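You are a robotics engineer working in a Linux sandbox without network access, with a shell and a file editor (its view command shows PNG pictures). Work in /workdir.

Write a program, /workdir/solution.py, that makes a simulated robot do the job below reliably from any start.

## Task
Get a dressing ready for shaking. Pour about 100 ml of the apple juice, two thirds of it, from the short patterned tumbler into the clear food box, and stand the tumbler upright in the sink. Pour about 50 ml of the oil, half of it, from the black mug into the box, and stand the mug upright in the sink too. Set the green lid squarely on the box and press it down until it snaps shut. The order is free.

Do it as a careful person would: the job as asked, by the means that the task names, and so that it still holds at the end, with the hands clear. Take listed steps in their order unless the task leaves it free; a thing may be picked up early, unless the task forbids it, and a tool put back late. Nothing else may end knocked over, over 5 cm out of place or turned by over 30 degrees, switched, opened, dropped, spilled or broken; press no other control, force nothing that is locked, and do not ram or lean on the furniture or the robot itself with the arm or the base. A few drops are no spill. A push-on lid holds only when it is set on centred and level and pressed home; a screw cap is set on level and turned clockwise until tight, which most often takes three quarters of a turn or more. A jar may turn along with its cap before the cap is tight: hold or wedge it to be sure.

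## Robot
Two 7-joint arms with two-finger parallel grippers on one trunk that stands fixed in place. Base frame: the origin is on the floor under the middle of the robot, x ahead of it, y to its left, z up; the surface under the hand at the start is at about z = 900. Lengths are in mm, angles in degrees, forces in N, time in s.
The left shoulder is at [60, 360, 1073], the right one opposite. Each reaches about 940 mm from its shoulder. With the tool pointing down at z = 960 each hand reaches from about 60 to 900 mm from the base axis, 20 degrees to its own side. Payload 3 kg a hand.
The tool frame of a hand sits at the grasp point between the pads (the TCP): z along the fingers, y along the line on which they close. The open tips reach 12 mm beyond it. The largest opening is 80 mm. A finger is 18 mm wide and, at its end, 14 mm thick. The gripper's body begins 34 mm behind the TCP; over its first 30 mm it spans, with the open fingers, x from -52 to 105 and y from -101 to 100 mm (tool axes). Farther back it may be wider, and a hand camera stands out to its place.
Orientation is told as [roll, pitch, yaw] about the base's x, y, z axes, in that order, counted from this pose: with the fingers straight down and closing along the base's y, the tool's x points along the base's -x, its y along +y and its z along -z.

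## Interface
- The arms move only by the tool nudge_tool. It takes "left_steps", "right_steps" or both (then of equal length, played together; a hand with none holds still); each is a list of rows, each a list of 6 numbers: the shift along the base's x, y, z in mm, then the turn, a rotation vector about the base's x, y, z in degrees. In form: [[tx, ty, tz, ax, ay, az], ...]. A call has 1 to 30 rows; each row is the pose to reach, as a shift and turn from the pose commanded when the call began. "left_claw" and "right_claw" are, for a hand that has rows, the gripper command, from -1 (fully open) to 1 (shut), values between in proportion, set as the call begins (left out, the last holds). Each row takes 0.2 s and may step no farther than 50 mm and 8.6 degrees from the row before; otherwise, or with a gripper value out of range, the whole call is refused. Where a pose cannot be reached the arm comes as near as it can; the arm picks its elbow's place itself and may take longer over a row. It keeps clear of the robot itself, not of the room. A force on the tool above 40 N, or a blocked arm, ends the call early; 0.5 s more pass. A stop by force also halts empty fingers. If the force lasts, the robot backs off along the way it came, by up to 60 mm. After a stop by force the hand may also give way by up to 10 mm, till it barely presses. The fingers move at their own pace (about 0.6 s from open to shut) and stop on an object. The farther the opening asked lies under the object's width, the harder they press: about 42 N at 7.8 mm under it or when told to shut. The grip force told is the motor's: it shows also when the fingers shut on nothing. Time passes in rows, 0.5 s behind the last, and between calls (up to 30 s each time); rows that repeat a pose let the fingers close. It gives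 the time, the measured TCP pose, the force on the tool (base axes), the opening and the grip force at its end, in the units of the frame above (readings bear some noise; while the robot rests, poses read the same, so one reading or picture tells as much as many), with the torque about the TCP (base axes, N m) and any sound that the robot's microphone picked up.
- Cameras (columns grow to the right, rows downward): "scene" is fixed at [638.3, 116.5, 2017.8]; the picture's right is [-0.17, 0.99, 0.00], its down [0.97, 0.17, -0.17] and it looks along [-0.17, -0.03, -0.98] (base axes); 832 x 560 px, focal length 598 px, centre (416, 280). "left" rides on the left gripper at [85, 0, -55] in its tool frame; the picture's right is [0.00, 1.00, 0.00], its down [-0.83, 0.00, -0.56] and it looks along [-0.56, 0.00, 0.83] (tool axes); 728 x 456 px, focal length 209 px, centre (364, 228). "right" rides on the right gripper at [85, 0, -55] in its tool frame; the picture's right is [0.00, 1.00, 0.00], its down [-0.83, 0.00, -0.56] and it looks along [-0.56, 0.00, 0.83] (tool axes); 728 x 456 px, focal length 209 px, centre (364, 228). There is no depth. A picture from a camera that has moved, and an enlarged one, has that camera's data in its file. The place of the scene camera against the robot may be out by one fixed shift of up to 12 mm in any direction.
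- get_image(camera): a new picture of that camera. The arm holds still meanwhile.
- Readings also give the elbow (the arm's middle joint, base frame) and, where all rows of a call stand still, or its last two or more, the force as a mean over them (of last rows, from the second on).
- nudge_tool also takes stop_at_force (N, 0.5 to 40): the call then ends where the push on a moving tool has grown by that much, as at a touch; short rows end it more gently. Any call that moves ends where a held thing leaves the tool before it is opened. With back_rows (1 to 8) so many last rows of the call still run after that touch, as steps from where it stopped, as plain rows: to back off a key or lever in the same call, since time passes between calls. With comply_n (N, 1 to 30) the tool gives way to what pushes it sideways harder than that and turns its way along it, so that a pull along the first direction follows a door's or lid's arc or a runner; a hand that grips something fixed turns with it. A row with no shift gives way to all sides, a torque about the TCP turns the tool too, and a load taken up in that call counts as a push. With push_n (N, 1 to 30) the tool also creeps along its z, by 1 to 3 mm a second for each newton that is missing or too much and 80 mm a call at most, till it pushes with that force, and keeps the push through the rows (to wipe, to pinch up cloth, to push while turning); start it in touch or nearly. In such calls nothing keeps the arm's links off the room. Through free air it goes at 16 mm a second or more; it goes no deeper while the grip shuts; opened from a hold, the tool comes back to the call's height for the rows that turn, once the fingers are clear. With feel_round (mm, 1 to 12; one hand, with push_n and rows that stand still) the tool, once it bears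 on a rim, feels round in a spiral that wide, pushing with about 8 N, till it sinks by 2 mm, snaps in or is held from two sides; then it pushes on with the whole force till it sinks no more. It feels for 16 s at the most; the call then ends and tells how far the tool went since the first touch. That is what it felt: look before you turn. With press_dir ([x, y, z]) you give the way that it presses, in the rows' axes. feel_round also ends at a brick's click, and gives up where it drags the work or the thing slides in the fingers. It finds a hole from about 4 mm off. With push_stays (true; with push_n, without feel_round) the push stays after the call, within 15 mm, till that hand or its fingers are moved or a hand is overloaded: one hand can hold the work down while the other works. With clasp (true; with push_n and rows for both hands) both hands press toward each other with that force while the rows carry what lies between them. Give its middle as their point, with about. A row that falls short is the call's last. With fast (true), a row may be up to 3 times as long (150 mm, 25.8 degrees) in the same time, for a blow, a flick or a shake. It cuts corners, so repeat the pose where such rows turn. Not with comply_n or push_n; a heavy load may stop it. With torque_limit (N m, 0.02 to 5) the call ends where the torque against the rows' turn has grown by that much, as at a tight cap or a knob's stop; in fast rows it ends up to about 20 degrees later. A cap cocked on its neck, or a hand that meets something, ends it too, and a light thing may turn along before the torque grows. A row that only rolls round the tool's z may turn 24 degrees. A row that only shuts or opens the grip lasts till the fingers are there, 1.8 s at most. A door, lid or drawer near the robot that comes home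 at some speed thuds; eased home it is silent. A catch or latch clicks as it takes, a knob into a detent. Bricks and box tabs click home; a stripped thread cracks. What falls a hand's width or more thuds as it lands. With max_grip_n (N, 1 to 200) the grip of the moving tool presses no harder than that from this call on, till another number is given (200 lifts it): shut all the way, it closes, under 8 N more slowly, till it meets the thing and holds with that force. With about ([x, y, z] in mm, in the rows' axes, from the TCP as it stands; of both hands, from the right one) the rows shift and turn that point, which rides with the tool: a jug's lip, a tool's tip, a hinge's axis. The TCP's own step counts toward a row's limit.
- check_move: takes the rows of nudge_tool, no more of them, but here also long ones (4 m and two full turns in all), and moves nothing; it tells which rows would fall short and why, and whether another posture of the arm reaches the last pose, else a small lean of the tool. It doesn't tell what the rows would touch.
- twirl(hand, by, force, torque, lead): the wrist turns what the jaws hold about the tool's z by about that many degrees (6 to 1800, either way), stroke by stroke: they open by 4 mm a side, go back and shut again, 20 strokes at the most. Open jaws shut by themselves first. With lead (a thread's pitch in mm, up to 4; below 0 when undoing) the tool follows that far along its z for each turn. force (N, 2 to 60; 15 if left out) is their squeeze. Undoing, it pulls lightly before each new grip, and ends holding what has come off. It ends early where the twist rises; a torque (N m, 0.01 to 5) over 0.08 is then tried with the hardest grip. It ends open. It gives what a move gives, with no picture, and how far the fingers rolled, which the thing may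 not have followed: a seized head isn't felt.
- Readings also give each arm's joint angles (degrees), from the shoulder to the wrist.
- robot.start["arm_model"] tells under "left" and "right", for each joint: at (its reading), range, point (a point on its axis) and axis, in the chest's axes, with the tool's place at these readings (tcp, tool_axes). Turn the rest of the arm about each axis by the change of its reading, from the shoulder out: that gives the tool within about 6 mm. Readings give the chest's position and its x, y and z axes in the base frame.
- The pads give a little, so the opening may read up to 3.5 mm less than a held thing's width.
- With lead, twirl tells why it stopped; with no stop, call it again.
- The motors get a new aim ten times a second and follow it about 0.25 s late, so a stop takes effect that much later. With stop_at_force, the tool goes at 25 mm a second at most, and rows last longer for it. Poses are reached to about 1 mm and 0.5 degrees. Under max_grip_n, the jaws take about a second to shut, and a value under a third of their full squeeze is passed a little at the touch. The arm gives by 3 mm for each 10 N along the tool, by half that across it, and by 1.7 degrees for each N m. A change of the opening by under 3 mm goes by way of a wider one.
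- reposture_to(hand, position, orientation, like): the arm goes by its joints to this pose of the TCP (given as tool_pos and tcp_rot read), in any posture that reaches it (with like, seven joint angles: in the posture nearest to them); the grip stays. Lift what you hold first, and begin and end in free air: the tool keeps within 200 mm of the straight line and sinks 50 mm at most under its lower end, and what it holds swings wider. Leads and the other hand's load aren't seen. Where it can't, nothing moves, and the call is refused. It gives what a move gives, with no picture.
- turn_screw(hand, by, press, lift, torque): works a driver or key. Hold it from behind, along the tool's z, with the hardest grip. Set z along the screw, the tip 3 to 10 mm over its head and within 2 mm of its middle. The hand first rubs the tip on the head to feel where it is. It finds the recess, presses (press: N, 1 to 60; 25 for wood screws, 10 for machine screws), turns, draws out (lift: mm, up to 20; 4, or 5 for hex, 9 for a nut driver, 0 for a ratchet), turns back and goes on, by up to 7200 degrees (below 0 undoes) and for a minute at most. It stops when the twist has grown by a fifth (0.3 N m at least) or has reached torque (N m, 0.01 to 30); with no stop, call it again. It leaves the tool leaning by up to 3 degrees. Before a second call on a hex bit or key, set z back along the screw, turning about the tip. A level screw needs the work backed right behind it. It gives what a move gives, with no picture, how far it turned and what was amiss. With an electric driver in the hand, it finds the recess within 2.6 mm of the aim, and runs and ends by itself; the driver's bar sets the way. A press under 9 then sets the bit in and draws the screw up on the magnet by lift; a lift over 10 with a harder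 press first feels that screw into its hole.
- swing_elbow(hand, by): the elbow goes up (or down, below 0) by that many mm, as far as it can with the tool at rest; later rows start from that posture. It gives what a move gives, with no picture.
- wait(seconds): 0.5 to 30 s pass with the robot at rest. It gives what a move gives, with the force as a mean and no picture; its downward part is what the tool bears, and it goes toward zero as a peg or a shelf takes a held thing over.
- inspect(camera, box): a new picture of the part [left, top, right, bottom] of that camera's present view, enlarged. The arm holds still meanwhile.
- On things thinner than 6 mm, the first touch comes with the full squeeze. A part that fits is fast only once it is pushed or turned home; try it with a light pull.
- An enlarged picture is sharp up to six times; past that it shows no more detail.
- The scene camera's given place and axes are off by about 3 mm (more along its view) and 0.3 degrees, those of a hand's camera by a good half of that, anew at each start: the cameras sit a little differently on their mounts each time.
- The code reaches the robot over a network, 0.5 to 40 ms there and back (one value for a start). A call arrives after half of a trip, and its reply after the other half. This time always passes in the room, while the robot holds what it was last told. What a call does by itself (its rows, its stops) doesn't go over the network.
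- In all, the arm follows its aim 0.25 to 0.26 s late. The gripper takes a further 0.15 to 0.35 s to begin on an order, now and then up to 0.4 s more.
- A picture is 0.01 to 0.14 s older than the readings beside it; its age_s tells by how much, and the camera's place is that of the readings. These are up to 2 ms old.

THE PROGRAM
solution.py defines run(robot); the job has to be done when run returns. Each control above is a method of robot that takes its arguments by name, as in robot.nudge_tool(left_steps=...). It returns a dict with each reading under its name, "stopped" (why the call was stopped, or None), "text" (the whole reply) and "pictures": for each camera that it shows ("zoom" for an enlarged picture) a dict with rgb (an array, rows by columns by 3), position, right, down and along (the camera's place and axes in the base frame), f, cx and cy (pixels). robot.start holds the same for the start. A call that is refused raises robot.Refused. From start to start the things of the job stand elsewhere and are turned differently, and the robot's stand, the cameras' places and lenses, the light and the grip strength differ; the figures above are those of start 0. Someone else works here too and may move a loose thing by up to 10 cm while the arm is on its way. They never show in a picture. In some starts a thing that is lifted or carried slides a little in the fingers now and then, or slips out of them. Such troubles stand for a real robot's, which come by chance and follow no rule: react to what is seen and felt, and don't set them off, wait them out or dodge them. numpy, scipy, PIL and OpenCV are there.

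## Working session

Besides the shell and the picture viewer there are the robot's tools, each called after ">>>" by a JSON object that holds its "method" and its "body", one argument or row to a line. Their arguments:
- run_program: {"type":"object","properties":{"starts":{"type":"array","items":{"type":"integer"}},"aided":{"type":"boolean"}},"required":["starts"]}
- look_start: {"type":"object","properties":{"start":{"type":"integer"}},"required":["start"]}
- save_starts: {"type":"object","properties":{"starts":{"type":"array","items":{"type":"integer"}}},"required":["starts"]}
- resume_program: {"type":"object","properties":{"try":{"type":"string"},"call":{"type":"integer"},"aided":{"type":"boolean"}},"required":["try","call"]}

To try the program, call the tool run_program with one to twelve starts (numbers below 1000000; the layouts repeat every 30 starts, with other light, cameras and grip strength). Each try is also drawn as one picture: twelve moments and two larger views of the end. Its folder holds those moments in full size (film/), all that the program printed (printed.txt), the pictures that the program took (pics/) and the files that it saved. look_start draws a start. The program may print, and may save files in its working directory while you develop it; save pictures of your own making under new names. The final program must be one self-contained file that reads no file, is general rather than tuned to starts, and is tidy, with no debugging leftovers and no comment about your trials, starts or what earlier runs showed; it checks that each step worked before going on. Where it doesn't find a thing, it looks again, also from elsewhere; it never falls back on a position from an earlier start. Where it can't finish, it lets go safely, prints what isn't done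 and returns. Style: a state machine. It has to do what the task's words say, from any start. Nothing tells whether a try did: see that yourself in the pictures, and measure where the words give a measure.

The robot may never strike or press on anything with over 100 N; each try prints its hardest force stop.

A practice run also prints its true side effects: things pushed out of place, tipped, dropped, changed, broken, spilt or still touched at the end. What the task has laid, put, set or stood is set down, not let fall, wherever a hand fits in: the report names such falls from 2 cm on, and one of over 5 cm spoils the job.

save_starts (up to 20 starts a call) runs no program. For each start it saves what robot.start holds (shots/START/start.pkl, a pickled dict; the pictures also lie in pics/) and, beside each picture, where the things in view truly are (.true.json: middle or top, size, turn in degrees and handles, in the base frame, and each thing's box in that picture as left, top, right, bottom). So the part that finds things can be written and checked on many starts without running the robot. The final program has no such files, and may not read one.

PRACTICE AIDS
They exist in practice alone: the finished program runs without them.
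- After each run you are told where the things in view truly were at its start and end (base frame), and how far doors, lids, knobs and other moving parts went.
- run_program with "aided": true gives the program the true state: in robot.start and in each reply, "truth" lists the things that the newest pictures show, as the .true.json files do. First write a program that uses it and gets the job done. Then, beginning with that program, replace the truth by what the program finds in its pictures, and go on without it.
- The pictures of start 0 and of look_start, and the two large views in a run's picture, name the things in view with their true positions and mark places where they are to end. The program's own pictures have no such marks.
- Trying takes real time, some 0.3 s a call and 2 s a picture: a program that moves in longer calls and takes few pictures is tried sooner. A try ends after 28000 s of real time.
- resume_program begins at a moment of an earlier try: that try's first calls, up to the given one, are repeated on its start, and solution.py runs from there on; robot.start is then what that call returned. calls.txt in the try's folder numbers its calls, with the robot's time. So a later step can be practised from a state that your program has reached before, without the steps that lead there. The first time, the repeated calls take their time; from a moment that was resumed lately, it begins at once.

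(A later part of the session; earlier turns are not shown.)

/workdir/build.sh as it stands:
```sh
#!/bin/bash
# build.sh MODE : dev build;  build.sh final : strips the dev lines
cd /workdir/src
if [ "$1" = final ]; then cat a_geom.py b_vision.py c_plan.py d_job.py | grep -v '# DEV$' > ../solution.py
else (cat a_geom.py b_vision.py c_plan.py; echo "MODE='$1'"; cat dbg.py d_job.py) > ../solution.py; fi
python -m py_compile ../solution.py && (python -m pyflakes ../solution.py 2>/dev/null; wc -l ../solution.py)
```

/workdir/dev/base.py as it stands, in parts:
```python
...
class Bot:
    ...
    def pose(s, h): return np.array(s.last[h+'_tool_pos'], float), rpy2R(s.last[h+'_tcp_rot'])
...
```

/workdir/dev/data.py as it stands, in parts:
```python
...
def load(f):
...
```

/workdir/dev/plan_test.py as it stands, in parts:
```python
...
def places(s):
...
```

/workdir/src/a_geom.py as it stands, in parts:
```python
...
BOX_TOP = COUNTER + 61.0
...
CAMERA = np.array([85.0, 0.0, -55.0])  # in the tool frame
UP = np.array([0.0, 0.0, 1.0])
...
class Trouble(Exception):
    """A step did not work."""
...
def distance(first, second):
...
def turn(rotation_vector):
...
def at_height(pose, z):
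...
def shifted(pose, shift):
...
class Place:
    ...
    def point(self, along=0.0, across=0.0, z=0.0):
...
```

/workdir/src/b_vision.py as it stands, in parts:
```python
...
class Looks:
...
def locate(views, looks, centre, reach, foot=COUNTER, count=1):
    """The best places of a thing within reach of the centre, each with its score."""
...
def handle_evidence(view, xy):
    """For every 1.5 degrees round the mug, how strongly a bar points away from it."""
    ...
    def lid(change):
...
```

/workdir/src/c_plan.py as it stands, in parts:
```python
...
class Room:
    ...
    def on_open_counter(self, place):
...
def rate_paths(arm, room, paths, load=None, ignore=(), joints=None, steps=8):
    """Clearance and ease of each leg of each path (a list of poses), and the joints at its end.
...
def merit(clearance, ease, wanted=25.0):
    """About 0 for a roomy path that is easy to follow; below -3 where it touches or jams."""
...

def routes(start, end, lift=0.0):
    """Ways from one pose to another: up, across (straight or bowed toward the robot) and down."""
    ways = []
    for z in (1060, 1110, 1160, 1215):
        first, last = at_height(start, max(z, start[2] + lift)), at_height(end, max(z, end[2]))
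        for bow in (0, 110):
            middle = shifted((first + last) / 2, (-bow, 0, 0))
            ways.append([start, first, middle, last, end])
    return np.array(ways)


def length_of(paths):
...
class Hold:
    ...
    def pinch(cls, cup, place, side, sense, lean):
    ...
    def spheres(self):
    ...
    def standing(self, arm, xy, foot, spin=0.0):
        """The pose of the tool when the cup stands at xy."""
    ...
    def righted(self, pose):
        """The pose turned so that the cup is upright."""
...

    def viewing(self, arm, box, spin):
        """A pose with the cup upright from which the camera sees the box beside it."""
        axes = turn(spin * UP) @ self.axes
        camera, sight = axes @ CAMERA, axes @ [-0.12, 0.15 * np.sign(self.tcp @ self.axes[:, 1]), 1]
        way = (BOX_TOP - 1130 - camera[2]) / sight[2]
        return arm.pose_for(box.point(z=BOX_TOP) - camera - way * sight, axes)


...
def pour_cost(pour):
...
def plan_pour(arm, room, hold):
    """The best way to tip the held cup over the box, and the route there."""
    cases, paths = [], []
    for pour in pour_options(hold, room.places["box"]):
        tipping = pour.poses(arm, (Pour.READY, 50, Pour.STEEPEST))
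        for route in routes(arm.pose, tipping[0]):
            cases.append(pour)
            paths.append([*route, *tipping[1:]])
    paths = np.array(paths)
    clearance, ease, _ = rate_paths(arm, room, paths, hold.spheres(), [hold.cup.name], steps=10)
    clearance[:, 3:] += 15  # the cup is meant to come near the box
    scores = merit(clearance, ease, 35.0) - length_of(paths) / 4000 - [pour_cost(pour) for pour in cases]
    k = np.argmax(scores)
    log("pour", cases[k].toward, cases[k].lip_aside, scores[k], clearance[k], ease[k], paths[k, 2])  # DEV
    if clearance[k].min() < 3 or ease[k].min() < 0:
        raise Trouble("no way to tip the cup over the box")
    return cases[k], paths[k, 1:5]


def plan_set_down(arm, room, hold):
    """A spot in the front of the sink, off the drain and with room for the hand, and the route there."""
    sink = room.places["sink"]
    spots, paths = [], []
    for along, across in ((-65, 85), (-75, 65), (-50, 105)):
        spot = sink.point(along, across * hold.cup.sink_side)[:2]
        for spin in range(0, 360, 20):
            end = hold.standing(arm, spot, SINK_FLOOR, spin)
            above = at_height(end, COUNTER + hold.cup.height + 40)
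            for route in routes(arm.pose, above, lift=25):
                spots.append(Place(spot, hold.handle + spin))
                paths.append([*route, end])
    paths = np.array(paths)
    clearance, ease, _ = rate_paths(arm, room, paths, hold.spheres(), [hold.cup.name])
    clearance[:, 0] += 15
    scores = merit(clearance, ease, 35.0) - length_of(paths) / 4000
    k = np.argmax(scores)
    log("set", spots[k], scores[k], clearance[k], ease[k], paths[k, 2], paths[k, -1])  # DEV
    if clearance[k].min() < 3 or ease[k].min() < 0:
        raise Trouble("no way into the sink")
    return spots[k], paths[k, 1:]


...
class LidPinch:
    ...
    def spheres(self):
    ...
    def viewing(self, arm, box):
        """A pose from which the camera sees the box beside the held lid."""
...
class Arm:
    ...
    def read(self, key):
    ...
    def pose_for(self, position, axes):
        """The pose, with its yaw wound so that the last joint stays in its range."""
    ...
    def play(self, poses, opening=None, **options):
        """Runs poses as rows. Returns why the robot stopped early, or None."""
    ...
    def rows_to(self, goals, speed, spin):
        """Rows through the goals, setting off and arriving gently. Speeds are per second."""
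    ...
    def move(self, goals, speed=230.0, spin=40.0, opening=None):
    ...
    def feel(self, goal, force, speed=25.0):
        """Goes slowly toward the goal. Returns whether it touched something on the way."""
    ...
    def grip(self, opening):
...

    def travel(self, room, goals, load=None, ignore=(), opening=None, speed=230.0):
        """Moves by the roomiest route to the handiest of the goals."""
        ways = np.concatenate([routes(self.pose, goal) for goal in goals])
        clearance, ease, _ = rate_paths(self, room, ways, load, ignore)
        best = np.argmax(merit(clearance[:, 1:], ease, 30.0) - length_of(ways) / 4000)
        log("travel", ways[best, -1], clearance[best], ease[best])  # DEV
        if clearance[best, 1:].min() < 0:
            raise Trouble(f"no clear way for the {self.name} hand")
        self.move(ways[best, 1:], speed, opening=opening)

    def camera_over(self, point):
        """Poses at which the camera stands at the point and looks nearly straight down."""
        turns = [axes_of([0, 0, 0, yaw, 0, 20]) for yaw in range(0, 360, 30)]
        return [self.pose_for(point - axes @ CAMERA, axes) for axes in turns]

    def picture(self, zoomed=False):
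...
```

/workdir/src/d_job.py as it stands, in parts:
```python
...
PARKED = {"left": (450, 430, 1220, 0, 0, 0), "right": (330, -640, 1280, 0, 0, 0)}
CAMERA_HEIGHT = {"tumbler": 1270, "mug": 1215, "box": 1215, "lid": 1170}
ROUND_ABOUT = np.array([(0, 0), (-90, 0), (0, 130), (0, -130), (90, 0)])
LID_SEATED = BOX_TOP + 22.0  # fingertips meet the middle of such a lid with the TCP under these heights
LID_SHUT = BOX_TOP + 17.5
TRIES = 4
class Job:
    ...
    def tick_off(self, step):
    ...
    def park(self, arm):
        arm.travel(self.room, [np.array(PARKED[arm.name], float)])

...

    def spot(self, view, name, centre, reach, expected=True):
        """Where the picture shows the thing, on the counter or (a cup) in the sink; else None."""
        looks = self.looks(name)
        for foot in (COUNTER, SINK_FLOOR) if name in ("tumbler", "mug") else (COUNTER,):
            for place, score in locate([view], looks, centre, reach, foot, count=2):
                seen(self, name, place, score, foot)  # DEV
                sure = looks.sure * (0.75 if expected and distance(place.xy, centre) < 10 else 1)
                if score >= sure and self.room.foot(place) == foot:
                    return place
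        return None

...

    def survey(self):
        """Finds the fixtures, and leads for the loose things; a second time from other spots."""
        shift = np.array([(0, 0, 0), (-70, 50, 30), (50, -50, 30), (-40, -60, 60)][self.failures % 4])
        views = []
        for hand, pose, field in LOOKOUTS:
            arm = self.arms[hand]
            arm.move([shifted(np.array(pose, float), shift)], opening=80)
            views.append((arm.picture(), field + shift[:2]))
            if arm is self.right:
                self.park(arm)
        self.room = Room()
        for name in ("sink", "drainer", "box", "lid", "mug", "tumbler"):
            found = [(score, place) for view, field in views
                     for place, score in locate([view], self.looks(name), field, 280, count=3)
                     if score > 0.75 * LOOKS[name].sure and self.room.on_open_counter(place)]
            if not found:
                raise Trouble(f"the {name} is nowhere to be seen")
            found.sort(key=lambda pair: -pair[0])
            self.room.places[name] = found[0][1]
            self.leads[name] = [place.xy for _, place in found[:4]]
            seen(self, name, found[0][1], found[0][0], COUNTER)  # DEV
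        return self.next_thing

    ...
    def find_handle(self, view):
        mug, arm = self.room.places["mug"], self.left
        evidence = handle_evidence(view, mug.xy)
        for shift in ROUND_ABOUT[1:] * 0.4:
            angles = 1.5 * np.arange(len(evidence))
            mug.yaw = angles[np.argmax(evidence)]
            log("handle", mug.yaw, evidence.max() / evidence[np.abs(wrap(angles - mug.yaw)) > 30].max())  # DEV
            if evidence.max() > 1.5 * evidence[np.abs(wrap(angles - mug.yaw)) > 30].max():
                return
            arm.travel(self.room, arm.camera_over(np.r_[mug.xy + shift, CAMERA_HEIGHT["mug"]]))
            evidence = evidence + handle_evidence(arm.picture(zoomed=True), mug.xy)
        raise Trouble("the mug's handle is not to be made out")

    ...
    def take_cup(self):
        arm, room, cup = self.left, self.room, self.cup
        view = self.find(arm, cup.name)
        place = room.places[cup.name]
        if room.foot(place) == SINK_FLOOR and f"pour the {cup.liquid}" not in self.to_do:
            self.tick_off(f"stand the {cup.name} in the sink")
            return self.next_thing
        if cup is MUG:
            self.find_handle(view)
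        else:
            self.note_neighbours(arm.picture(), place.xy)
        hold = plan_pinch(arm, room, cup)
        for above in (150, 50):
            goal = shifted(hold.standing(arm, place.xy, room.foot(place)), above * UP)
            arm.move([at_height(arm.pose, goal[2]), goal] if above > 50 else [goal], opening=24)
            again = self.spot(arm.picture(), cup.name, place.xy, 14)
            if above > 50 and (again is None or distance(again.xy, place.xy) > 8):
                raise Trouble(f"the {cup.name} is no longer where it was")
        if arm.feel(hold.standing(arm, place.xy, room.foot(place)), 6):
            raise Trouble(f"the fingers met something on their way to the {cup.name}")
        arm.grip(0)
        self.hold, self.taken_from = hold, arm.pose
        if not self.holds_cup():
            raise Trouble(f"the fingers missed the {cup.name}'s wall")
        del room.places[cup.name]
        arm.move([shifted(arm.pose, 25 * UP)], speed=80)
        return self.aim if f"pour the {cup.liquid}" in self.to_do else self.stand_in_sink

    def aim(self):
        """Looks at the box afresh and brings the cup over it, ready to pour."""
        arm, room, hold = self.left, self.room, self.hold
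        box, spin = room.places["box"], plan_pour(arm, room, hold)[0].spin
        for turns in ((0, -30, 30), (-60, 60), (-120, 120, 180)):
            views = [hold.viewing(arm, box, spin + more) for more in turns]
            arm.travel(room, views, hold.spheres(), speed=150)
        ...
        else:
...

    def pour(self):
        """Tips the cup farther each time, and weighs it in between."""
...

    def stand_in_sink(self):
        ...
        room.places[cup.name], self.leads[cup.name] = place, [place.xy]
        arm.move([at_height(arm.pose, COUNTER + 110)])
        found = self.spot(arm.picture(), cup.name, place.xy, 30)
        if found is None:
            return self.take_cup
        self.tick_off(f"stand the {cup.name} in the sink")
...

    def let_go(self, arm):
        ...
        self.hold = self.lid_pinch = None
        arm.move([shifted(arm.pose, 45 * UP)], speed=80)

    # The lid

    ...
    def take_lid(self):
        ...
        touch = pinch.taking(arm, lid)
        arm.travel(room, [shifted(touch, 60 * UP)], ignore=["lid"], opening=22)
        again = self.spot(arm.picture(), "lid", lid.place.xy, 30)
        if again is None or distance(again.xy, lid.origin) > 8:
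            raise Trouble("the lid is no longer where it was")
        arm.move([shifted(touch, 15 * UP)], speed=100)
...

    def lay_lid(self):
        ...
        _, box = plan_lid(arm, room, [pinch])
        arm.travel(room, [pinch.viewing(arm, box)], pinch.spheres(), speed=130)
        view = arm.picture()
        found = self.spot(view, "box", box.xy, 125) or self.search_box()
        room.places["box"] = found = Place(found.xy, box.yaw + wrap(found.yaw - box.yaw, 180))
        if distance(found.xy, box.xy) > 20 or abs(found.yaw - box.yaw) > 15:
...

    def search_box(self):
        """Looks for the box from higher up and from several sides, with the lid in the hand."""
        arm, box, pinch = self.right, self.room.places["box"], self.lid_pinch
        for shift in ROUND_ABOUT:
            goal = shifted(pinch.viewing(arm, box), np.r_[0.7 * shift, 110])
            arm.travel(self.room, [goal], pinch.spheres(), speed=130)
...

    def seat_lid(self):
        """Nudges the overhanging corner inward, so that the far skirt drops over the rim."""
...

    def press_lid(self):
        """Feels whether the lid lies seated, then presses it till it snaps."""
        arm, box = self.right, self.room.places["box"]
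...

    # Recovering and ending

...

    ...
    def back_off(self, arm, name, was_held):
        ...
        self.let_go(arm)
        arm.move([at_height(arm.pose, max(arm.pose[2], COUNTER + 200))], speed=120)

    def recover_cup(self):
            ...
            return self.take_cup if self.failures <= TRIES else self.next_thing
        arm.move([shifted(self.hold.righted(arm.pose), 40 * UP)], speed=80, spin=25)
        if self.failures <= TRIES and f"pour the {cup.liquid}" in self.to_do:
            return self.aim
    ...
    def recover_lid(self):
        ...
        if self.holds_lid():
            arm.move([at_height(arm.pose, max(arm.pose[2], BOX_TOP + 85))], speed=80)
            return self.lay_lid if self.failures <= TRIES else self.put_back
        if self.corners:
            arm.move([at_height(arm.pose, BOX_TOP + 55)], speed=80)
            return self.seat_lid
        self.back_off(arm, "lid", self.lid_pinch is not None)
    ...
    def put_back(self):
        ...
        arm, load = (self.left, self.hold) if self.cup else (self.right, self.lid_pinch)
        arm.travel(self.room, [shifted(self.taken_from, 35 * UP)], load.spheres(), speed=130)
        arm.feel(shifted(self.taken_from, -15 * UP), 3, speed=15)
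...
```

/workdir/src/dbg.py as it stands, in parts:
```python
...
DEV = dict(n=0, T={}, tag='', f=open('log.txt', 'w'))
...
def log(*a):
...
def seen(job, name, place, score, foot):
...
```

>>> {"method": "run_program", "body": {
  "starts": [2,4,5,6],
  "aided": true
}}

```text
start 2: the program ran to its end; ended at 173 s after 85 calls; force stops 0; side effects: none; picture: runs/027_start2/film.png
truly, at the start (base frame, mm): patterned tumbler middle [752.0, 109.0, 946.0], turned -78.0 degrees; food box middle [582.0, -79.0, 930.0], turned 86.0 degrees; sink bowl top [721.0, 458.0, 750.0], turned -90.0 degrees; mug middle [377.0, 363.0, 941.0], turned 124.0 degrees; table fork middle [549.0, 212.0, 907.0], turned -17.0 degrees; beer bottle middle [676.0, 174.0, 1004.0], turned -90.0 degrees; lid middle [490.0, -271.0, 913.0], turned -90.0 degrees; dish brush middle [589.0, 125.0, 922.0], turned -24.0 degrees; dish drainer middle [798.0, -127.0, 950.0], turned -90.0 degrees; sink plug middle [465.0, 680.0, 913.0], turned -90.0 degrees; tall glass middle [810.0, 175.0, 964.0], turned -82.0 degrees
truly, at the end (base frame, mm): patterned tumbler middle [640.0, 393.0, 796.0], turned 68.0 degrees; food box middle [583.0, -77.0, 930.0], turned 87.0 degrees; sink bowl top [721.0, 458.0, 750.0], turned -90.0 degrees; mug middle [648.0, 556.0, 791.0], turned 108.0 degrees; table fork middle [549.0, 212.0, 907.0], turned -17.0 degrees; sink plug middle [465.0, 680.0, 913.0], turned -90.0 degrees; beer bottle middle [676.0, 174.0, 1004.0], turned -90.0 degrees
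truly, parts that move: soap pump slides from 0 (shut) to 11 (open) mm: -0 at the start, -0 to -0 on the way, -0 at the end; dishwasher program dial turns from 0 (shut) to 240 (open) degrees: 0 at the start, 0 to 0 on the way, 0 at the end; relief valve slides from 0 (shut) to 8 (open) mm: -0 at the start, -0 to -0 on the way, -0 at the end; sprayer plunger slides from 0 (shut) to 85 (open) mm: 0 at the start, 0 to 0 on the way, 0 at the end
aim: no way to tip the cup over the box
All done.

start 4: the program ran to its end; ended at 165 s after 84 calls; force stops 0; side effects: none; picture: runs/027_start4/film.png
truly, at the start (base frame, mm): patterned tumbler middle [652.0, 109.0, 946.0], turned -78.0 degrees; food box middle [287.0, -76.0, 930.0], turned 80.0 degrees; sink bowl top [621.0, 458.0, 750.0], turned -90.0 degrees; mug middle [371.0, 403.0, 941.0], turned -7.0 degrees; beer bottle middle [576.0, 174.0, 1004.0], turned -90.0 degrees; dish drainer middle [698.0, -127.0, 950.0], turned -90.0 degrees; mixer tap spout middle [829.0, 578.0, 1170.0], turned to 24.0 degrees (shut 0.0, open 60.0); dish brush middle [489.0, 125.0, 922.0], turned -24.0 degrees; table fork middle [449.0, 212.0, 907.0], turned -17.0 degrees; tall glass middle [710.0, 175.0, 964.0], turned -82.0 degrees; lid middle [390.0, -271.0, 913.0], turned -90.0 degrees; soap pump middle [868.0, 227.0, 1056.0], slid to -0.0 (shut 0.0, open 11.0)
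truly, at the end (base frame, mm): patterned tumbler middle [544.0, 396.0, 796.0], turned -67.0 degrees; food box middle [283.0, -82.0, 930.0], turned 82.0 degrees; sink bowl top [621.0, 458.0, 750.0], turned -90.0 degrees; mug middle [569.0, 543.0, 791.0], turned -96.0 degrees; beer bottle middle [576.0, 174.0, 1004.0], turned -90.0 degrees; table fork middle [449.0, 212.0, 907.0], turned -17.0 degrees; mixer tap spout middle [829.0, 578.0, 1170.0], turned to 24.0 degrees (shut 0.0, open 60.0); sink plug middle [365.0, 680.0, 913.0], turned -90.0 degrees; funnel middle [605.0, -665.0, 962.0], turned -90.0 degrees; tall glass middle [710.0, 175.0, 964.0], turned -82.0 degrees
truly, parts that move: mixer tap spout turns from 0 (shut) to 60 (open) degrees: 24 at the start, 24 to 24 on the way, 24 at the end; soap pump slides from 0 (shut) to 11 (open) mm: -0 at the start, -0 to -0 on the way, -0 at the end; relief valve slides from 0 (shut) to 8 (open) mm: -0 at the start, -0 to -0 on the way, -0 at the end; sprayer plunger slides from 0 (shut) to 85 (open) mm: 0 at the start, 0 to 0 on the way, 0 at the end; tap lever turns from 0 (shut) to 40 (open) degrees: 0 at the start, 0 to 0 on the way, 0 at the end; thumb lever turns from 0 (shut) to 14 (open) degrees: -0 at the start, -0 to -0 on the way, -0 at the end; dishwasher program dial turns from 0 (shut) to 240 (open) degrees: 0 at the start, 0 to 0 on the way, 0 at the end
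aim: no way to tip the cup over the box
All done.

start 5: the program ran to its end; ended at 163 s after 83 calls; force stops 0; side effects: none; picture: runs/027_start5/film.png
truly, at the start (base frame, mm): patterned tumbler middle [752.0, 109.0, 946.0], turned -78.0 degrees; food box middle [505.0, -72.0, 930.0], turned -150.0 degrees; sink bowl top [721.0, 458.0, 750.0], turned -90.0 degrees; mug middle [464.0, 457.0, 941.0], turned -150.0 degrees; beer bottle middle [676.0, 174.0, 1004.0], turned -90.0 degrees; table fork middle [549.0, 212.0, 907.0], turned -17.0 degrees; dish brush middle [589.0, 125.0, 922.0], turned -24.0 degrees; lid middle [490.0, -271.0, 913.0], turned -90.0 degrees; tall glass middle [810.0, 175.0, 964.0], turned -82.0 degrees
truly, at the end (base frame, mm): patterned tumbler middle [645.0, 395.0, 796.0], turned 60.0 degrees; food box middle [508.0, -73.0, 930.0], turned -149.0 degrees; sink bowl top [721.0, 458.0, 750.0], turned -90.0 degrees; mug middle [664.0, 559.0, 791.0], turned 67.0 degrees; table fork middle [549.0, 212.0, 907.0], turned -17.0 degrees; sink plug middle [465.0, 680.0, 913.0], turned -90.0 degrees; beer bottle middle [676.0, 174.0, 1004.0], turned -90.0 degrees
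truly, parts that move: soap pump slides from 0 (shut) to 11 (open) mm: -0 at the start, -0 to -0 on the way, -0 at the end; dishwasher program dial turns from 0 (shut) to 240 (open) degrees: 0 at the start, 0 to 0 on the way, 0 at the end; relief valve slides from 0 (shut) to 8 (open) mm: -0 at the start, -0 to -0 on the way, -0 at the end; sprayer plunger slides from 0 (shut) to 85 (open) mm: 0 at the start, 0 to 0 on the way, 0 at the end; thumb lever turns from 0 (shut) to 14 (open) degrees: -0 at the start, -0 to -0 on the way, -0 at the end
aim: no way to tip the cup over the box
All done.

start 6: the program ran to its end; ended at 52 s after 47 calls; force stops 0; side effects: cut glass is still touched; picture: runs/027_start6/film.png
truly, at the start (base frame, mm): patterned tumbler middle [752.0, 9.0, 946.0], turned -78.0 degrees; food box middle [480.0, -150.0, 930.0], turned -90.0 degrees; sink bowl top [721.0, 358.0, 750.0], turned -90.0 degrees; mug middle [394.0, 289.0, 941.0], turned -45.0 degrees; lid middle [490.0, -371.0, 913.0], turned -90.0 degrees; beer bottle middle [676.0, 74.0, 1004.0], turned -90.0 degrees; dish brush middle [589.0, 25.0, 922.0], turned -24.0 degrees; dish drainer middle [798.0, -227.0, 950.0], turned -90.0 degrees; table fork middle [549.0, 112.0, 907.0], turned -17.0 degrees
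truly, at the end (base frame, mm): patterned tumbler middle [455.0, 467.0, 1195.0], turned 32.0 degrees; food box middle [480.0, -150.0, 930.0], turned -90.0 degrees; sink bowl top [721.0, 358.0, 750.0], turned -90.0 degrees; mug middle [394.0, 289.0, 941.0], turned -45.0 degrees; sink plug middle [465.0, 580.0, 913.0], turned -90.0 degrees
truly, parts that move: soap pump slides from 0 (shut) to 11 (open) mm: -0 at the start, -0 to -0 on the way, -0 at the end; dishwasher program dial turns from 0 (shut) to 240 (open) degrees: 0 at the start, 0 to 0 on the way, 0 at the end
aim: no way to tip the cup over the box
aim: no way to tip the cup over the box
aim: the left hand stopped on its way: fell short
recover_cup: the left hand stopped on its way: fell short
recover_cup: the left hand stopped on its way: fell short
recover_cup: the left hand stopped on its way: fell short
recover_cup: the left hand stopped on its way: fell short
recover_cup: the left hand stopped on its way: fell short
recover_cup: the left hand stopped on its way: fell short
Not done: pour the juice, stand the tumbler in the sink, pour the oil, stand the mug in the sink, snap the lid on
```

```bash
cd /workdir; cat runs/027_start2/log.txt | cut -c1-200
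```

```text
== survey 0.0
travel [ 330. -640. 1280.    0.    0.    0.] [327.1 329.6 349.5 367. ] [61.  52.9 52.9 58.5]
   seen 3 sink [717.1 455.9] 0.0 score 0.33 900.0 err [-3.9 -2.1]
   seen 3 drainer [ 766.3 -130.1] 89.2 score 0.34 900.0 err 
   seen 3 box [578.5 -80.6] 85.5 score 0.53 900.0 err [-3.5 -1.6 -0.5]
   seen 3 lid [ 487.1 -271.4] 89.0 score 0.63 900.0 err (array([-2.9, -0.4, -1. ]), 3)
   seen 3 mug [383.2 346.1] 0.0 score 0.51 900.0 err (array([-3.3, -2.8]), 124.0)
   seen 3 tumbler [735.  108.6] 0.0 score 0.36 900.0 err [-17.   -0.4]
== next_thing 8.7
== take_cup 8.7
travel [ 682.1   78.1 1189.2 -150.     0.    20. ] [229.1 159.2 137.2 139.3] [48.9 32.2 31.6 42.5]
   seen 4 tumbler [754.  113.4] 0.0 score 0.6 900.0 err [2.  4.4]
   seen 5 bottle [675.2 179.9] 0.0 score 0.29 900.0 err [-0.8  5.9]
   seen 5 bottle [750.9 110.5] 0.0 score 0.21 900.0 err [ 74.9 -63.5]
   seen 5 bottle [663.  220.5] 0.0 score 0.17 900.0 err [-13.   46.5]
   seen 5 glass [811.6 179. ] 0.0 score 0.55 900.0 err [1.6 4. ]
   seen 5 glass [735.5 151.4] 0.0 score 0.15 900.0 err [-74.5 -23.6]
   seen 5 glass [634.6 243.8] 0.0 score 0.14 900.0 err [-175.4   68.8]
   seen 5 drainer [ 800.3 -125.2] 90.0 score 0.52 900.0 err [2.3 1.8]
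pinch tumbler 165 [ 718.3  122.9  970.  -104.3    5.1   17. ] -1.0 -1.0 -1.5
   seen 6 tumbler [752. 112.] 0.0 score 0.52 900.0 err [0. 3.]
   seen 7 tumbler [752.9 112.3] 0.0 score 0.38 900.0 err [0.9 3.3]
== aim 31.0
pour 265.5 -45 -2.78 [ 2.5 27.4 50.2 43.1 41.4 44.1] [40.9 41.4 45.3 47.6 39.9 25.5] [ 637.    43.4 1110.  -123.3   -4.2   25.6]
   moved dish brush [589. 125. 922.] -> [591. 128. 922.] -24.0 tilt 149
== recover_cup 31.0
== aim 33.1
pour 265.5 -45 -2.33 [ 5.3 27.4 50.2 43.1 41.4 44.1] [40.9 41.4 45.3 47.6 39.9 25.5] [ 637.    43.4 1110.  -123.3   -4.2   25.6]
travel [ 510.1 -168.2 1130.  -138.8    5.1   17. ] [ 5.3 38.8 73.2 99.8] [40.9 42.3 39.5 39.5]
   seen 10 box [582.7 -74.3] 86.1 score 0.59 900.0 err [0.7 4.7 0.1]
pour 266.1 -45 -0.09 [100.9  79.1  63.   43.1  41.4  44.1] [39.6 39.9 43.4 48.  40.3 26. ] [ 534.8  -99.2 1120.  -140.2   -4.2   25.6]
   seen 11 box [694.5 -29.5] 88.5 score 0.23 900.0 err [112.5  49.5   2.5]
   seen 11 box [691.6  24.8] 85.2 score 0.23 900.0 err [109.6 103.8  -0.8]
== pour 40.4
== stand_in_sink 40.4
set Place(xy=array([642.1, 390.9]), yaw=np.float64(140.0)) -0.68 [47.4 58.2 38.  22.4 22.4] [47.7 47.8 45.1 46.1 53.9] [ 501.4  165.3 1110.   -53.    -4.2   25.6] [663.3 360.6 820.   35.7   5.1  17. ]
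floor 0.1
   seen 13 tumbler [624.9 396.3] 0.0 score 0.24 900.0 err [-15.1   3.3]
   seen 13 tumbler [649. 357.] 0.0 score 0.22 900.0 err [  9. -36.]
   seen 13 tumbler [640.7 390.1] 0.0 score 0.49 750.0 err [ 0.7 -2.9]
== next_thing 59.5
== take_cup 59.5
travel [ 436.1  376.6 1134.2   30.    -0.    20. ] [ 23.2  39.2 121.8 140.1] [50.2 53.  45.2 45.2]
   seen 14 mug [385.9 346.7] 0.0 score 0.59 900.0 err (array([-0.6, -2.2]), 124.0)
handle 124.5 3.27
pinch mug 54.5 [ 408.   377.6  953.  -215.5    0.     0. ] -0.62 -0.62 -0.93
   seen 15 mug [387.9 349.6] 0.0 score 0.6 900.0 err (array([1.4, 0.7]), 124.0)
   seen 16 mug [386.8 347.9] 0.0 score 0.35 900.0 err (array([ 0.3, -1. ]), 124.0)
== aim 79.1
pour 86.1 45 -0.67 [ 48.7 147.8 148.6  43.1  41.6  42.1] [16.8 27.3 45.3 47.2 60.7 58.3] [ 480.4  130.2 1215.  -132.2   -8.8   -8.8]
travel [ 648.5  -61.4 1130.   -18.9    0.     0. ] [47.8 65.1 56.5 99. ] [16.7 31.4 17.2 18.4]
   seen 17 box [578.5 -79.7] 86.1 score 0.55 900.0 err [-3.5 -0.7  0.1]
pour 86.1 45 -0.1 [99.  80.6 74.8 43.1 41.6 42.1] [24.2 27.3 47.2 57.3 61.3 58.2] [ 598.6  -92.  1120.   -33.9   -8.8   -8.8]
   seen 18 box [579.4 -76.7] 85.5 score 0.25 900.0 err [-2.6  2.3 -0.5]
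   seen 18 box [641.9 -52.3] 0.0 score 0.21 900.0 err [ 59.9  26.7 -86. ]
== pour 91.3
== stand_in_sink 91.3
set Place(xy=array([652.1, 540.9]), yaw=np.float64(464.5)) -0.5 [46.2 52.1 30.1 30.1 30.1] [58.7 31.3 20.5 20.7 22.2] [ 506.   219.9 1074.1   37.8   -8.8   -8.8] [683.4 562.4 803.  124.5   0.    0. ]
floor 1.1
   seen 20 mug [678.2 513.2] 0.0 score 0.27 900.0 err (array([ 24.9, -26.6]), 108.0)
   seen 20 mug [680.1 570.9] 0.0 score 0.18 900.0 err (array([26.8, 31.1]), 108.0)
   seen 20 mug [656.1 540. ] 0.0 score 0.46 750.0 err (array([2.8, 0.2]), 108.0)
== next_thing 110.0
travel [ 450.  430. 1220.    0.    0.    0.] [ 29.6  38.6 162.1 292.6] [20.4 26.7 48.5 48.5]
== take_lid 114.4
travel [ 548.2 -271.4 1089.2    0.     0.    20. ] [367.  256.9 142.6 142.6] [58.5 49.1 49.7 64. ]
   seen 21 lid [ 489.2 -269.3] 90.0 score 0.69 900.0 err (array([-0.8,  1.7,  0. ]), 3)
   seen 21 lid [ 489.4 -272.6] 90.35 score 0.91 5.61 err (array([-0.6, -1.6,  0.3]), 3)
lidplan [-0.8 -7.5 -5.6 -3.8 -5.2 -5.  -9.6 -0.5] (LidPinch(side=-1, sense=-1), Place(xy=array([578.5, -79.7]), yaw=np.float64(266.1))) [101.3  30.3  34.9  55.   55.   55.5  63.1  55. ] [21.  21.2 21.
travel [ 531.4 -273.2  989.7  -89.6   -4.     2.7] [142.6 127.6 114.6  50. ] [64.  51.  20.8 21. ]
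   seen 22 lid [ 488.6 -272.1] 89.0 score 0.63 900.0 err (array([-1.4, -1.1, -1. ]), 3)
lid touch -0.28
lid width 10.9 LidPinch(side=-1, sense=-1)
== lay_lid 130.8
lidplan [-9.5 -0.4] (LidPinch(side=-1, sense=-1), Place(xy=array([578.5, -79.7]), yaw=np.float64(266.1))) [31.9 39.6 46.9 55.  55.  55.5 63.1 55. ] [21.7 21.9 21.7 39.8 53.2 49.2 43.1 38. ]
travel [ 648.   -59.4 1046.    86.1    0.     0. ] [33.2 50.8 51.  38.3] [21.5 30.6 52.5 52.6]
   seen 23 box [581.8 -79.4] 86.1 score 0.51 900.0 err [-0.2 -0.4  0.1]
   seen 23 lid [690.5 -64.7] -95.68 score 0.72 1.55 err (array([ 0.5,  1.3, -1.7]), 1)
lid set -0.54
   LID-BOX 24 a -6.4 v 5.6 z 966.0 dyaw 2.0 tilt 8 lidyaw 88.0
== seat_lid 147.4
pushed 0.0 False
   moved food box [582. -79. 930.] -> [584. -78. 930.] 87.0 tilt 0
   LID-BOX 25 a 1.0 v 0.1 z 961.0 dyaw 0.0 tilt 0 lidyaw 87.0
== press_lid 158.2
  NOTE t 163.9 ['heard: snap'] stopped in row 15 (right hand): the force on the tool changed by as much as was asked; the [583.5 -80.5 977.5]
touched 977.5
pressed 14 977.4 True
   LID-BOX 26 a 0.0 v 0.0 z 961.0 dyaw 0.0 tilt 0 lidyaw 87.0
== finish 167.6
travel [ 450.  430. 1220.    0.    0.    0.] [292.6 292.6 292.6 292.6] [48.5 48.5 48.5 48.5]
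travel [ 330. -640. 1280.    0.    0.    0.] [ 51.9  99.8 270.8 367. ] [61.5 40.5 40.5 57.8]
```

```bash
cd /workdir; for s in 4 5; do echo "### $s"; grep -E "LID-BOX|touched|pressed|NOTE|lid set|moved|pinch|floor" runs/027_start$s/log.txt | cut -c1-160; done; sed -n '/take_cup/,$p' runs/027_start6/log.txt | head -42 | cut -c1-220
```

```text
### 4
pinch tumbler 320 [ 683.6   85.1  970.  -130.7   -5.1   17. ] -0.65 -0.65 -0.98
   moved dish brush [489. 125. 922.] -> [490. 128. 922.] -24.0 tilt 149
floor 4.1
pinch mug 409.0 [380.  434.2 953.  139.    0.    0. ] -1.22 -1.22 -1.83
floor 3.2
lid set -2.18
   LID-BOX 24 a -4.2 v 6.4 z 968.0 dyaw -1.0 tilt 11 lidyaw -101.0
   moved food box [287. -76. 930.] -> [283. -82. 930.] 82.0 tilt 0
   LID-BOX 25 a 0.1 v -1.0 z 961.0 dyaw 0.0 tilt 0 lidyaw -98.0
  NOTE t 155.7 ['heard: snap'] stopped in row 15 (right hand): the force on the tool changed by as much as was asked; the [284.3 -74.5 977.4]
touched 977.4
pressed 14 977.4 True
   LID-BOX 26 a 0.0 v 0.0 z 961.0 dyaw 0.0 tilt 0 lidyaw -98.0
### 5
pinch tumbler 165 [ 715.7  117.4  970.  -104.3    5.1   17. ] -1.4 -1.4 -2.09
   moved dish brush [589. 125. 922.] -> [590. 128. 922.] -24.0 tilt 149
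floor 0.1
pinch mug 101.5 [471.1 506.1 953.   11.5   0.    0. ] -0.0 -0.0 -0.0
floor 10.0
lid set 0.9
   LID-BOX 24 a -4.1 v 7.0 z 968.0 dyaw 0.0 tilt 11 lidyaw 30.0
   moved food box [505. -72. 930.] -> [509. -73. 930.] -149.0 tilt 0
   LID-BOX 25 a 0.0 v 0.0 z 961.0 dyaw 0.0 tilt 0 lidyaw 31.0
  NOTE t 153.1 ['heard: snap'] stopped in row 15 (right hand): the force on the tool changed by as much as was asked; the [505.6 -71.9 977.5]
touched 977.5
pressed 14 977.4 True
   LID-BOX 26 a 0.9 v -0.5 z 961.0 dyaw 0.0 tilt 0 lidyaw 31.0
== take_cup 8.8
travel [ 690.5    8.6 1189.2 -180.     0.    20. ] [192.4 114.4 105.1 129.6] [49.  28.  27.7 38.4]
   seen 4 tumbler [752.2  11.3] 0.0 score 0.58 900.0 err [0.2 2.3]
   seen 5 bottle [675.6  75.2] 0.0 score 0.32 900.0 err [-0.4  1.2]
   seen 5 bottle [752.    8.1] 0.0 score 0.17 900.0 err [ 76.  -65.9]
   seen 5 bottle [712.3  52.9] 0.0 score 0.15 900.0 err [ 36.3 -21.1]
   seen 5 glass [808.1  75.2] 0.0 score 0.39 900.0 err [-1.9  0.2]
   seen 5 glass [906.8  79.3] 0.0 score 0.28 900.0 err [-3.2  1.3]
   seen 5 glass [854.4 142.8] 0.0 score 0.17 900.0 err [44.4 67.8]
   seen 5 drainer [ 796.2 -223.6] 90.0 score 0.46 900.0 err [-1.8  3.4]
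pinch tumbler 165 [ 716.5   20.9  970.  -104.3    5.1   17. ] -1.53 -1.53 -2.3
   seen 6 tumbler [750.8  10.4] 0.0 score 0.55 900.0 err [-1.2  1.4]
   seen 7 tumbler [750.2  10.2] 0.0 score 0.46 900.0 err [-1.8  1.2]
== aim 33.8
pour 90.0 45 -3.2 [ 0.1 10.4 25.5 43.1 41.6 44.2] [30.6 29.3 34.  47.5 49.3 54.1] [ 584.9  -86.9 1067.5  -75.2   -3.8    8.1]
   moved dish brush [589.  25. 922.] -> [589.  28. 922.] -24.0 tilt 149
== recover_cup 33.8
== aim 35.7
pour 90.0 45 -2.72 [ 2.9 10.4 25.5 43.1 41.6 44.2] [30.6 29.3 34.  47.5 49.3 54.2] [ 584.9  -86.9 1067.5  -75.2   -3.8    8.1]
== recover_cup 35.7
== aim 37.6
pour 90.0 45 -1.84 [ 9.2 31.4 63.  43.1 41.6 44.2] [23.3 26.9 44.5 44.8 49.4 54.5] [ 474.9  -86.9 1110.   -75.2   -3.8    8.1]
travel [ 590.3 -158.7 1130.   -14.3    5.1   17. ] [ 8.1 23.8 73.7 85.6] [  28.7   30.2 -240.8 -249.9]
  NOTE t 40.8 ['left hand out of reach, approached as far as the arm can: row 11 (row 11: the arm is stretched; short by 4.0 mm and 1.0 degrees)'] fell short [ 564.6 -111.4 1117.2]
== recover_cup 40.8
  NOTE t 41.8 ['left hand out of reach, approached as far as the arm can: row 2 (row 2: the arm is stretched; short by 9.0 mm and 0.0 degrees)'] fell short [ 564.8 -109.8 1120. ]
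== recover_cup 41.8
  NOTE t 42.8 ['left hand out of reach, approached as far as the arm can: row 2 (row 2: the arm is stretched; short by 9.0 mm and 0.0 degrees)'] fell short [ 563.7 -109.5 1123. ]
== recover_cup 42.8
  NOTE t 43.7 ['left hand out of reach, approached as far as the arm can: row 2 (row 2: the arm is stretched; short by 10.0 mm and 0.0 degrees)'] fell short [ 562.7 -107.5 1126.9]
== recover_cup 43.7
  NOTE t 44.7 ['left hand out of reach, approached as far as the arm can: row 2 (row 2: the arm is stretched; short by 9.0 mm and 0.0 degrees)'] fell short [ 562.1 -107.1 1130.7]
== recover_cup 44.7
  NOTE t 45.9 ['left hand out of reach, approached as far as the arm can: row 2 (row 2: the arm is stretched; short by 10.0 mm and 0.0 degrees)'] fell short [ 560.7 -106.5 1135.4]
== recover_cup 45.9
  NOTE t 46.9 ['left hand out of reach, approached as far as the arm can: row 2 (row 2: the arm is stretched; short by 9.0 mm and 0.0 degrees)'] fell short [ 559.5 -105.6 1138. ]
== finish 46.9
travel [ 450.  430. 1220.    0.    0.    0.] [133.3 105.3 186.5 240. ] [-6.3  7.2 48.3 48.3]
travel [ 330. -640. 1280.    0.    0.    0.] [367. 367. 367. 367.] [58. 58. 58. 58.]
```

```bash
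cd /workdir; python - <<'E'
s=open('src/c_plan.py').read()
def rep(a,b):
    global s
    assert s.count(a)==1,(s.count(a),a)
    s=s.replace(a,b)
rep('''    def viewing(self, arm, box, spin):
        """A pose with the cup upright from which the camera sees the box beside it."""
        axes = turn(spin * UP) @ self.axes
        camera, sight = axes @ CAMERA, axes @ [-0.12, 0.15 * np.sign(self.tcp @ self.axes[:, 1]), 1]
        way = (BOX_TOP - 1130 - camera[2]) / sight[2]
        return arm.pose_for(box.point(z=BOX_TOP) - camera - way * sight, axes)
''','''    def viewing(self, arm, xy, z, spin):
        """A pose at height z, with the cup upright, from which the camera sees a box at xy beside the cup."""
        axes = turn(spin * UP) @ self.axes
        camera, sight = axes @ CAMERA, axes @ [-0.12, 0.2 * np.sign(self.tcp @ self.axes[:, 1]), 1]
        way = (BOX_TOP - z - camera[2]) / sight[2]
        return arm.pose_for(np.r_[xy, BOX_TOP] - camera - way * sight, axes)
''')
rep('''    clearance[:, 3:] += 15  # the cup is meant to come near the box
    scores = merit(clearance, ease, 35.0) - length_of(paths) / 4000 - [pour_cost(pour) for pour in cases]
''','''    clearance[:, 3:] += 15  # the cup is meant to come near the box
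    scores = merit(clearance[:, 1:], ease, 35.0) - length_of(paths) / 4000 - [pour_cost(pour) for pour in cases]
''')
rep('''    if clearance[k].min() < 3 or ease[k].min() < 0:
        raise Trouble("no way to tip''','''    if not passable(clearance[k], ease[k]):
        raise Trouble("no way to tip''')
rep('''    clearance[:, 0] += 15
    scores = merit(clearance, ease, 35.0) - length_of(paths) / 4000
''','''    scores = merit(clearance[:, 1:], ease, 35.0) - length_of(paths) / 4000
''')
rep('''    if clearance[k].min() < 3 or ease[k].min() < 0:
        raise Trouble("no way into''','''    if not passable(clearance[k], ease[k]):
        raise Trouble("no way into''')
rep('''def routes(start''','''def passable(clearance, ease):
    """Whether a route can be taken. Its first leg leads straight up from where the hand already is."""
    return clearance[1:].min() > 2 and ease[1:].min() > -3


def routes(start''')
old=s[s.index("    def travel(self"):s.index("    def camera_over")]
rep(old,'''    def rise(self, z):
        """Goes straight up to that height, or as far as the arm reaches."""
        self.play(self.rows_to([at_height(self.pose, max(z, self.pose[2]))], 100.0, 10.0))

    def reach(self, room, goals, load=None, ignore=(), then=None, **options):
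        """Moves by the roomiest route to the handiest of the goals, if there is one. Returns whether.

        then is a pose that is to follow.
        """
        ways = np.concatenate([routes(self.pose, goal) for goal in goals])
        clearance, ease, _ = rate_paths(self, room, ways, load, ignore)
        lengths = length_of(ways)
        if then is not None:
            lengths += 3 * length_of(np.stack(np.broadcast_arrays(ways[:, -1], then), 1))
        best = np.argmax(merit(clearance[:, 1:], ease, 30.0) - lengths / 4000)
        log("travel", ways[best, -1], clearance[best], ease[best])  # DEV
        if not passable(clearance[best], ease[best]):
            return False
        self.move(ways[best, 1:], **options)
        return True

    def travel(self, room, goal, load=None, ignore=(), **options):
        if not self.reach(room, [goal], load, ignore, **options):
            raise Trouble(f"no clear way for the {self.name} hand")

''')
open('src/c_plan.py','w').write(s)

s=open('src/d_job.py').read()
rep('''LID_SEATED = BOX_TOP + 22.0  # fingertips meet the middle of such a lid with the TCP under these heights
''','''LID_SEATED = BOX_TOP + 20.8  # fingertips press the middle of such a lid with the TCP under these heights
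''')
rep('''arm.travel(self.room, [np.array(PARKED[arm.name], float)])''','''arm.travel(self.room, np.array(PARKED[arm.name], float))''')
old=s[s.index("    def spot(self"):s.index("    def survey")]
rep(old,'''    def spot(self, view, name, centre, reach=125):
        """Where the picture shows the thing, on the counter or (a cup) in the sink; else None."""
        looks, room = self.looks(name), self.room
        for foot in (COUNTER, SINK_FLOOR) if name in ("tumbler", "mug") else (COUNTER,):
            for place, score in locate([view], looks, centre, reach, foot, count=2):
                seen(self, name, place, score, foot)  # DEV
                unmoved = name == "box" and distance(place.xy, room.places[name].xy) < 10
                possible = room.on_open_counter(place) if foot == COUNTER else room.foot(place) == foot
                if possible and score >= looks.sure * (0.75 if unmoved else 1):
                    return place
        return None

    def stands(self, view, name, within):
        """Whether the picture shows the thing where the room has it."""
        looks, place = self.looks(name), self.room.places[name]
        found, score = locate([view], looks, place.xy, 2 * within, self.room.foot(place))[0]
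        seen(self, name, found, score, "stands")  # DEV
        return score >= 0.6 * looks.sure and distance(found.xy, place.xy) < within

    def find(self, arm, name):
        """Looks down on each lead, then round about. Returns a close picture of the thing."""
        for centre in [lead + shift for shift in ROUND_ABOUT for lead in self.leads[name]]:
            for _ in range(3):
                if not arm.reach(self.room, arm.camera_over(np.r_[centre, CAMERA_HEIGHT[name]]), opening=80):
                    break
                view = arm.picture(zoomed=True)
                place = self.spot(view, name, centre)
                if place is None:
                    break
                self.room.places[name], self.leads[name] = place, [place.xy]
                if distance(place.xy, centre) < 40:
                    return view
                centre = place.xy
        raise Trouble(f"the {name} is nowhere to be seen")

''')
old=s[s.index("        for above in (150, 50):"):s.index("        arm.grip(0)\n        self.hold,")]
rep(old,'''        grip = hold.standing(arm, place.xy, room.foot(place))
        for way in ([at_height(arm.pose, 1150), at_height(grip, 1150)], [shifted(grip, 50 * UP)]):
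            arm.move(way, opening=24)
            if not self.stands(arm.picture(), cup.name, 8):
                raise Trouble(f"the {cup.name} is no longer where it was")
        if arm.feel(grip, 6):
            raise Trouble(f"the fingers met something on their way to the {cup.name}")
''')
old=s[s.index("        box, spin = room.places"):s.index("    def pour(self)")]
rep(old,'''        _, route = plan_pour(arm, room, hold)
        for shift, z in [(0, 1068)] + [(0.7 * shift, 1125) for shift in ROUND_ABOUT]:
            xy = room.places["box"].xy + shift
            views = [hold.viewing(arm, xy, z, spin) for spin in range(0, 360, 30)]
            if arm.reach(room, views, hold.spheres(), then=route[-1], speed=150, spin=35):
                found = self.spot(arm.picture(), "box", xy)
                if found:
                    room.places["box"] = found
                    self.tipping, route = plan_pour(arm, room, hold)
                    arm.move(route, speed=150, spin=30)
                    return self.pour
        raise Trouble("the box is nowhere to be seen")

''')
rep('''        found = self.spot(arm.picture(), cup.name, place.xy, 30)
        if found is None:
''','''        if not self.stands(arm.picture(), cup.name, 25):
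''')
rep('''        arm.travel(room, [shifted(touch, 60 * UP)], ignore=["lid"], opening=22)
        again = self.spot(arm.picture(), "lid", lid.place.xy, 30)
        if again is None or distance(again.xy, lid.origin) > 8:
''','''        arm.travel(room, shifted(touch, 60 * UP), ignore=["lid"], opening=22)
        if not self.stands(arm.picture(), "lid", 8):
''')
rep('''        arm.travel(room, [pinch.viewing(arm, box)], pinch.spheres(), speed=130)
        view = arm.picture()
        found = self.spot(view, "box", box.xy, 125) or self.search_box()
''','''        arm.travel(room, pinch.viewing(arm, box), pinch.spheres(), speed=130)
        view = arm.picture()
        found = self.spot(view, "box", box.xy)
        if found is None:
            return self.search_box
''')
old=s[s.index("        for shift in ROUND_ABOUT:\n            goal = shifted(pinch.viewing"):s.index("    def seat_lid")]
rep(old,'''        for shift in 0.7 * ROUND_ABOUT:
            goal = shifted(pinch.viewing(arm, box), np.r_[shift, 110])
            if arm.reach(self.room, [goal], pinch.spheres(), speed=130):
                self.room.places["box"] = self.spot(arm.picture(), "box", box.xy) or box
                if self.room.places["box"] is not box:
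                    raise Trouble("the box was hidden")
        raise Trouble("the box is nowhere to be seen")

''')
old=s[s.index('        """Feels whether the lid lies seated'):s.index("    # Recovering and ending")]
rep(old,'''        """Presses the middle of the lid till it snaps, harder if it lies seated but does not."""
        arm, box = self.right, self.room.places["box"]
        over = np.r_[box.xy, BOX_TOP + 38, arm.pose[3], 0, 0]
        arm.move([at_height(over, arm.pose[2]), over], speed=100, opening=0)
        for force in (14, 22, 30):
            if not arm.feel(at_height(over, BOX_TOP + 2), force, speed=7.5):
                self.corners = []
                raise Trouble("there is no lid on the box")
            log("pressed", force, arm.pose[2], arm.heard_snap)  # DEV
            if arm.pose[2] > LID_SEATED:
                raise Trouble("the lid still rides on the rim")
            if arm.heard_snap:
                self.tick_off("snap the lid on")
                arm.rise(BOX_TOP + 60)
                arm.picture()  # DEV
                return self.finish
        raise Trouble("the lid does not snap")

''')
rep('''LID_SEATED = BOX_TOP + 20.8  # fingertips press the middle of such a lid with the TCP under these heights
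LID_SHUT = BOX_TOP + 17.5
''','''LID_SEATED = BOX_TOP + 20.8  # fingertips press the middle of a seated lid with the TCP under this height
''')
rep('''        arm.move([at_height(arm.pose, max(arm.pose[2], COUNTER + 200))], speed=120)
''','''        arm.rise(COUNTER + 200)
''')
rep('''        arm.move([shifted(self.hold.righted(arm.pose), 40 * UP)], speed=80, spin=25)
''','''        upright = self.hold.righted(arm.pose)
        if np.abs(upright - arm.pose).max() > 10:
            arm.move([shifted(upright, 40 * UP)], speed=80, spin=25)
''')
rep('''            arm.move([at_height(arm.pose, max(arm.pose[2], BOX_TOP + 85))], speed=80)
''','''            arm.rise(BOX_TOP + 85)
''')
rep('''            arm.move([at_height(arm.pose, BOX_TOP + 55)], speed=80)
''','''            arm.rise(BOX_TOP + 55)
''')
rep('''        arm.move([shifted(arm.pose, 45 * UP)], speed=80)

    # The lid''','''        arm.rise(arm.pose[2] + 45)

    # The lid''')
rep('''        arm.move([at_height(arm.pose, COUNTER + 110)])
''','''        arm.rise(COUNTER + 110)
''')
rep('''arm.travel(self.room, [shifted(self.taken_from, 35 * UP)], load.spheres(), speed=130)''','''arm.travel(self.room, shifted(self.taken_from, 35 * UP), load.spheres(), speed=130)''')
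rep('''            arm.travel(self.room, arm.camera_over(np.r_[mug.xy + shift, CAMERA_HEIGHT["mug"]]))
            evidence = evidence + handle_evidence(arm.picture(zoomed=True), mug.xy)
''','''            if arm.reach(self.room, arm.camera_over(np.r_[mug.xy + shift, CAMERA_HEIGHT["mug"]])):
                evidence = evidence + handle_evidence(arm.picture(zoomed=True), mug.xy)
''')
open('src/d_job.py','w').write(s)
E
./build.sh full; cat > dev/s.sh <<'E'
#!/bin/bash
# short report of runs
for d in /workdir/runs/$1_start*; do echo "### $(basename $d)"; grep -E "${2:-POURED|LID-BOX|pressed|NOTE|moved|recover|floor}" $d/log.txt | grep -v "dish brush" | sed 's/stopped in row .. (right hand): the force on the tool changed by as much as was asked; the//' | cut -c1-${3:-170}; done
E
chmod +x dev/s.sh
```

```text
1318 ../solution.py
```

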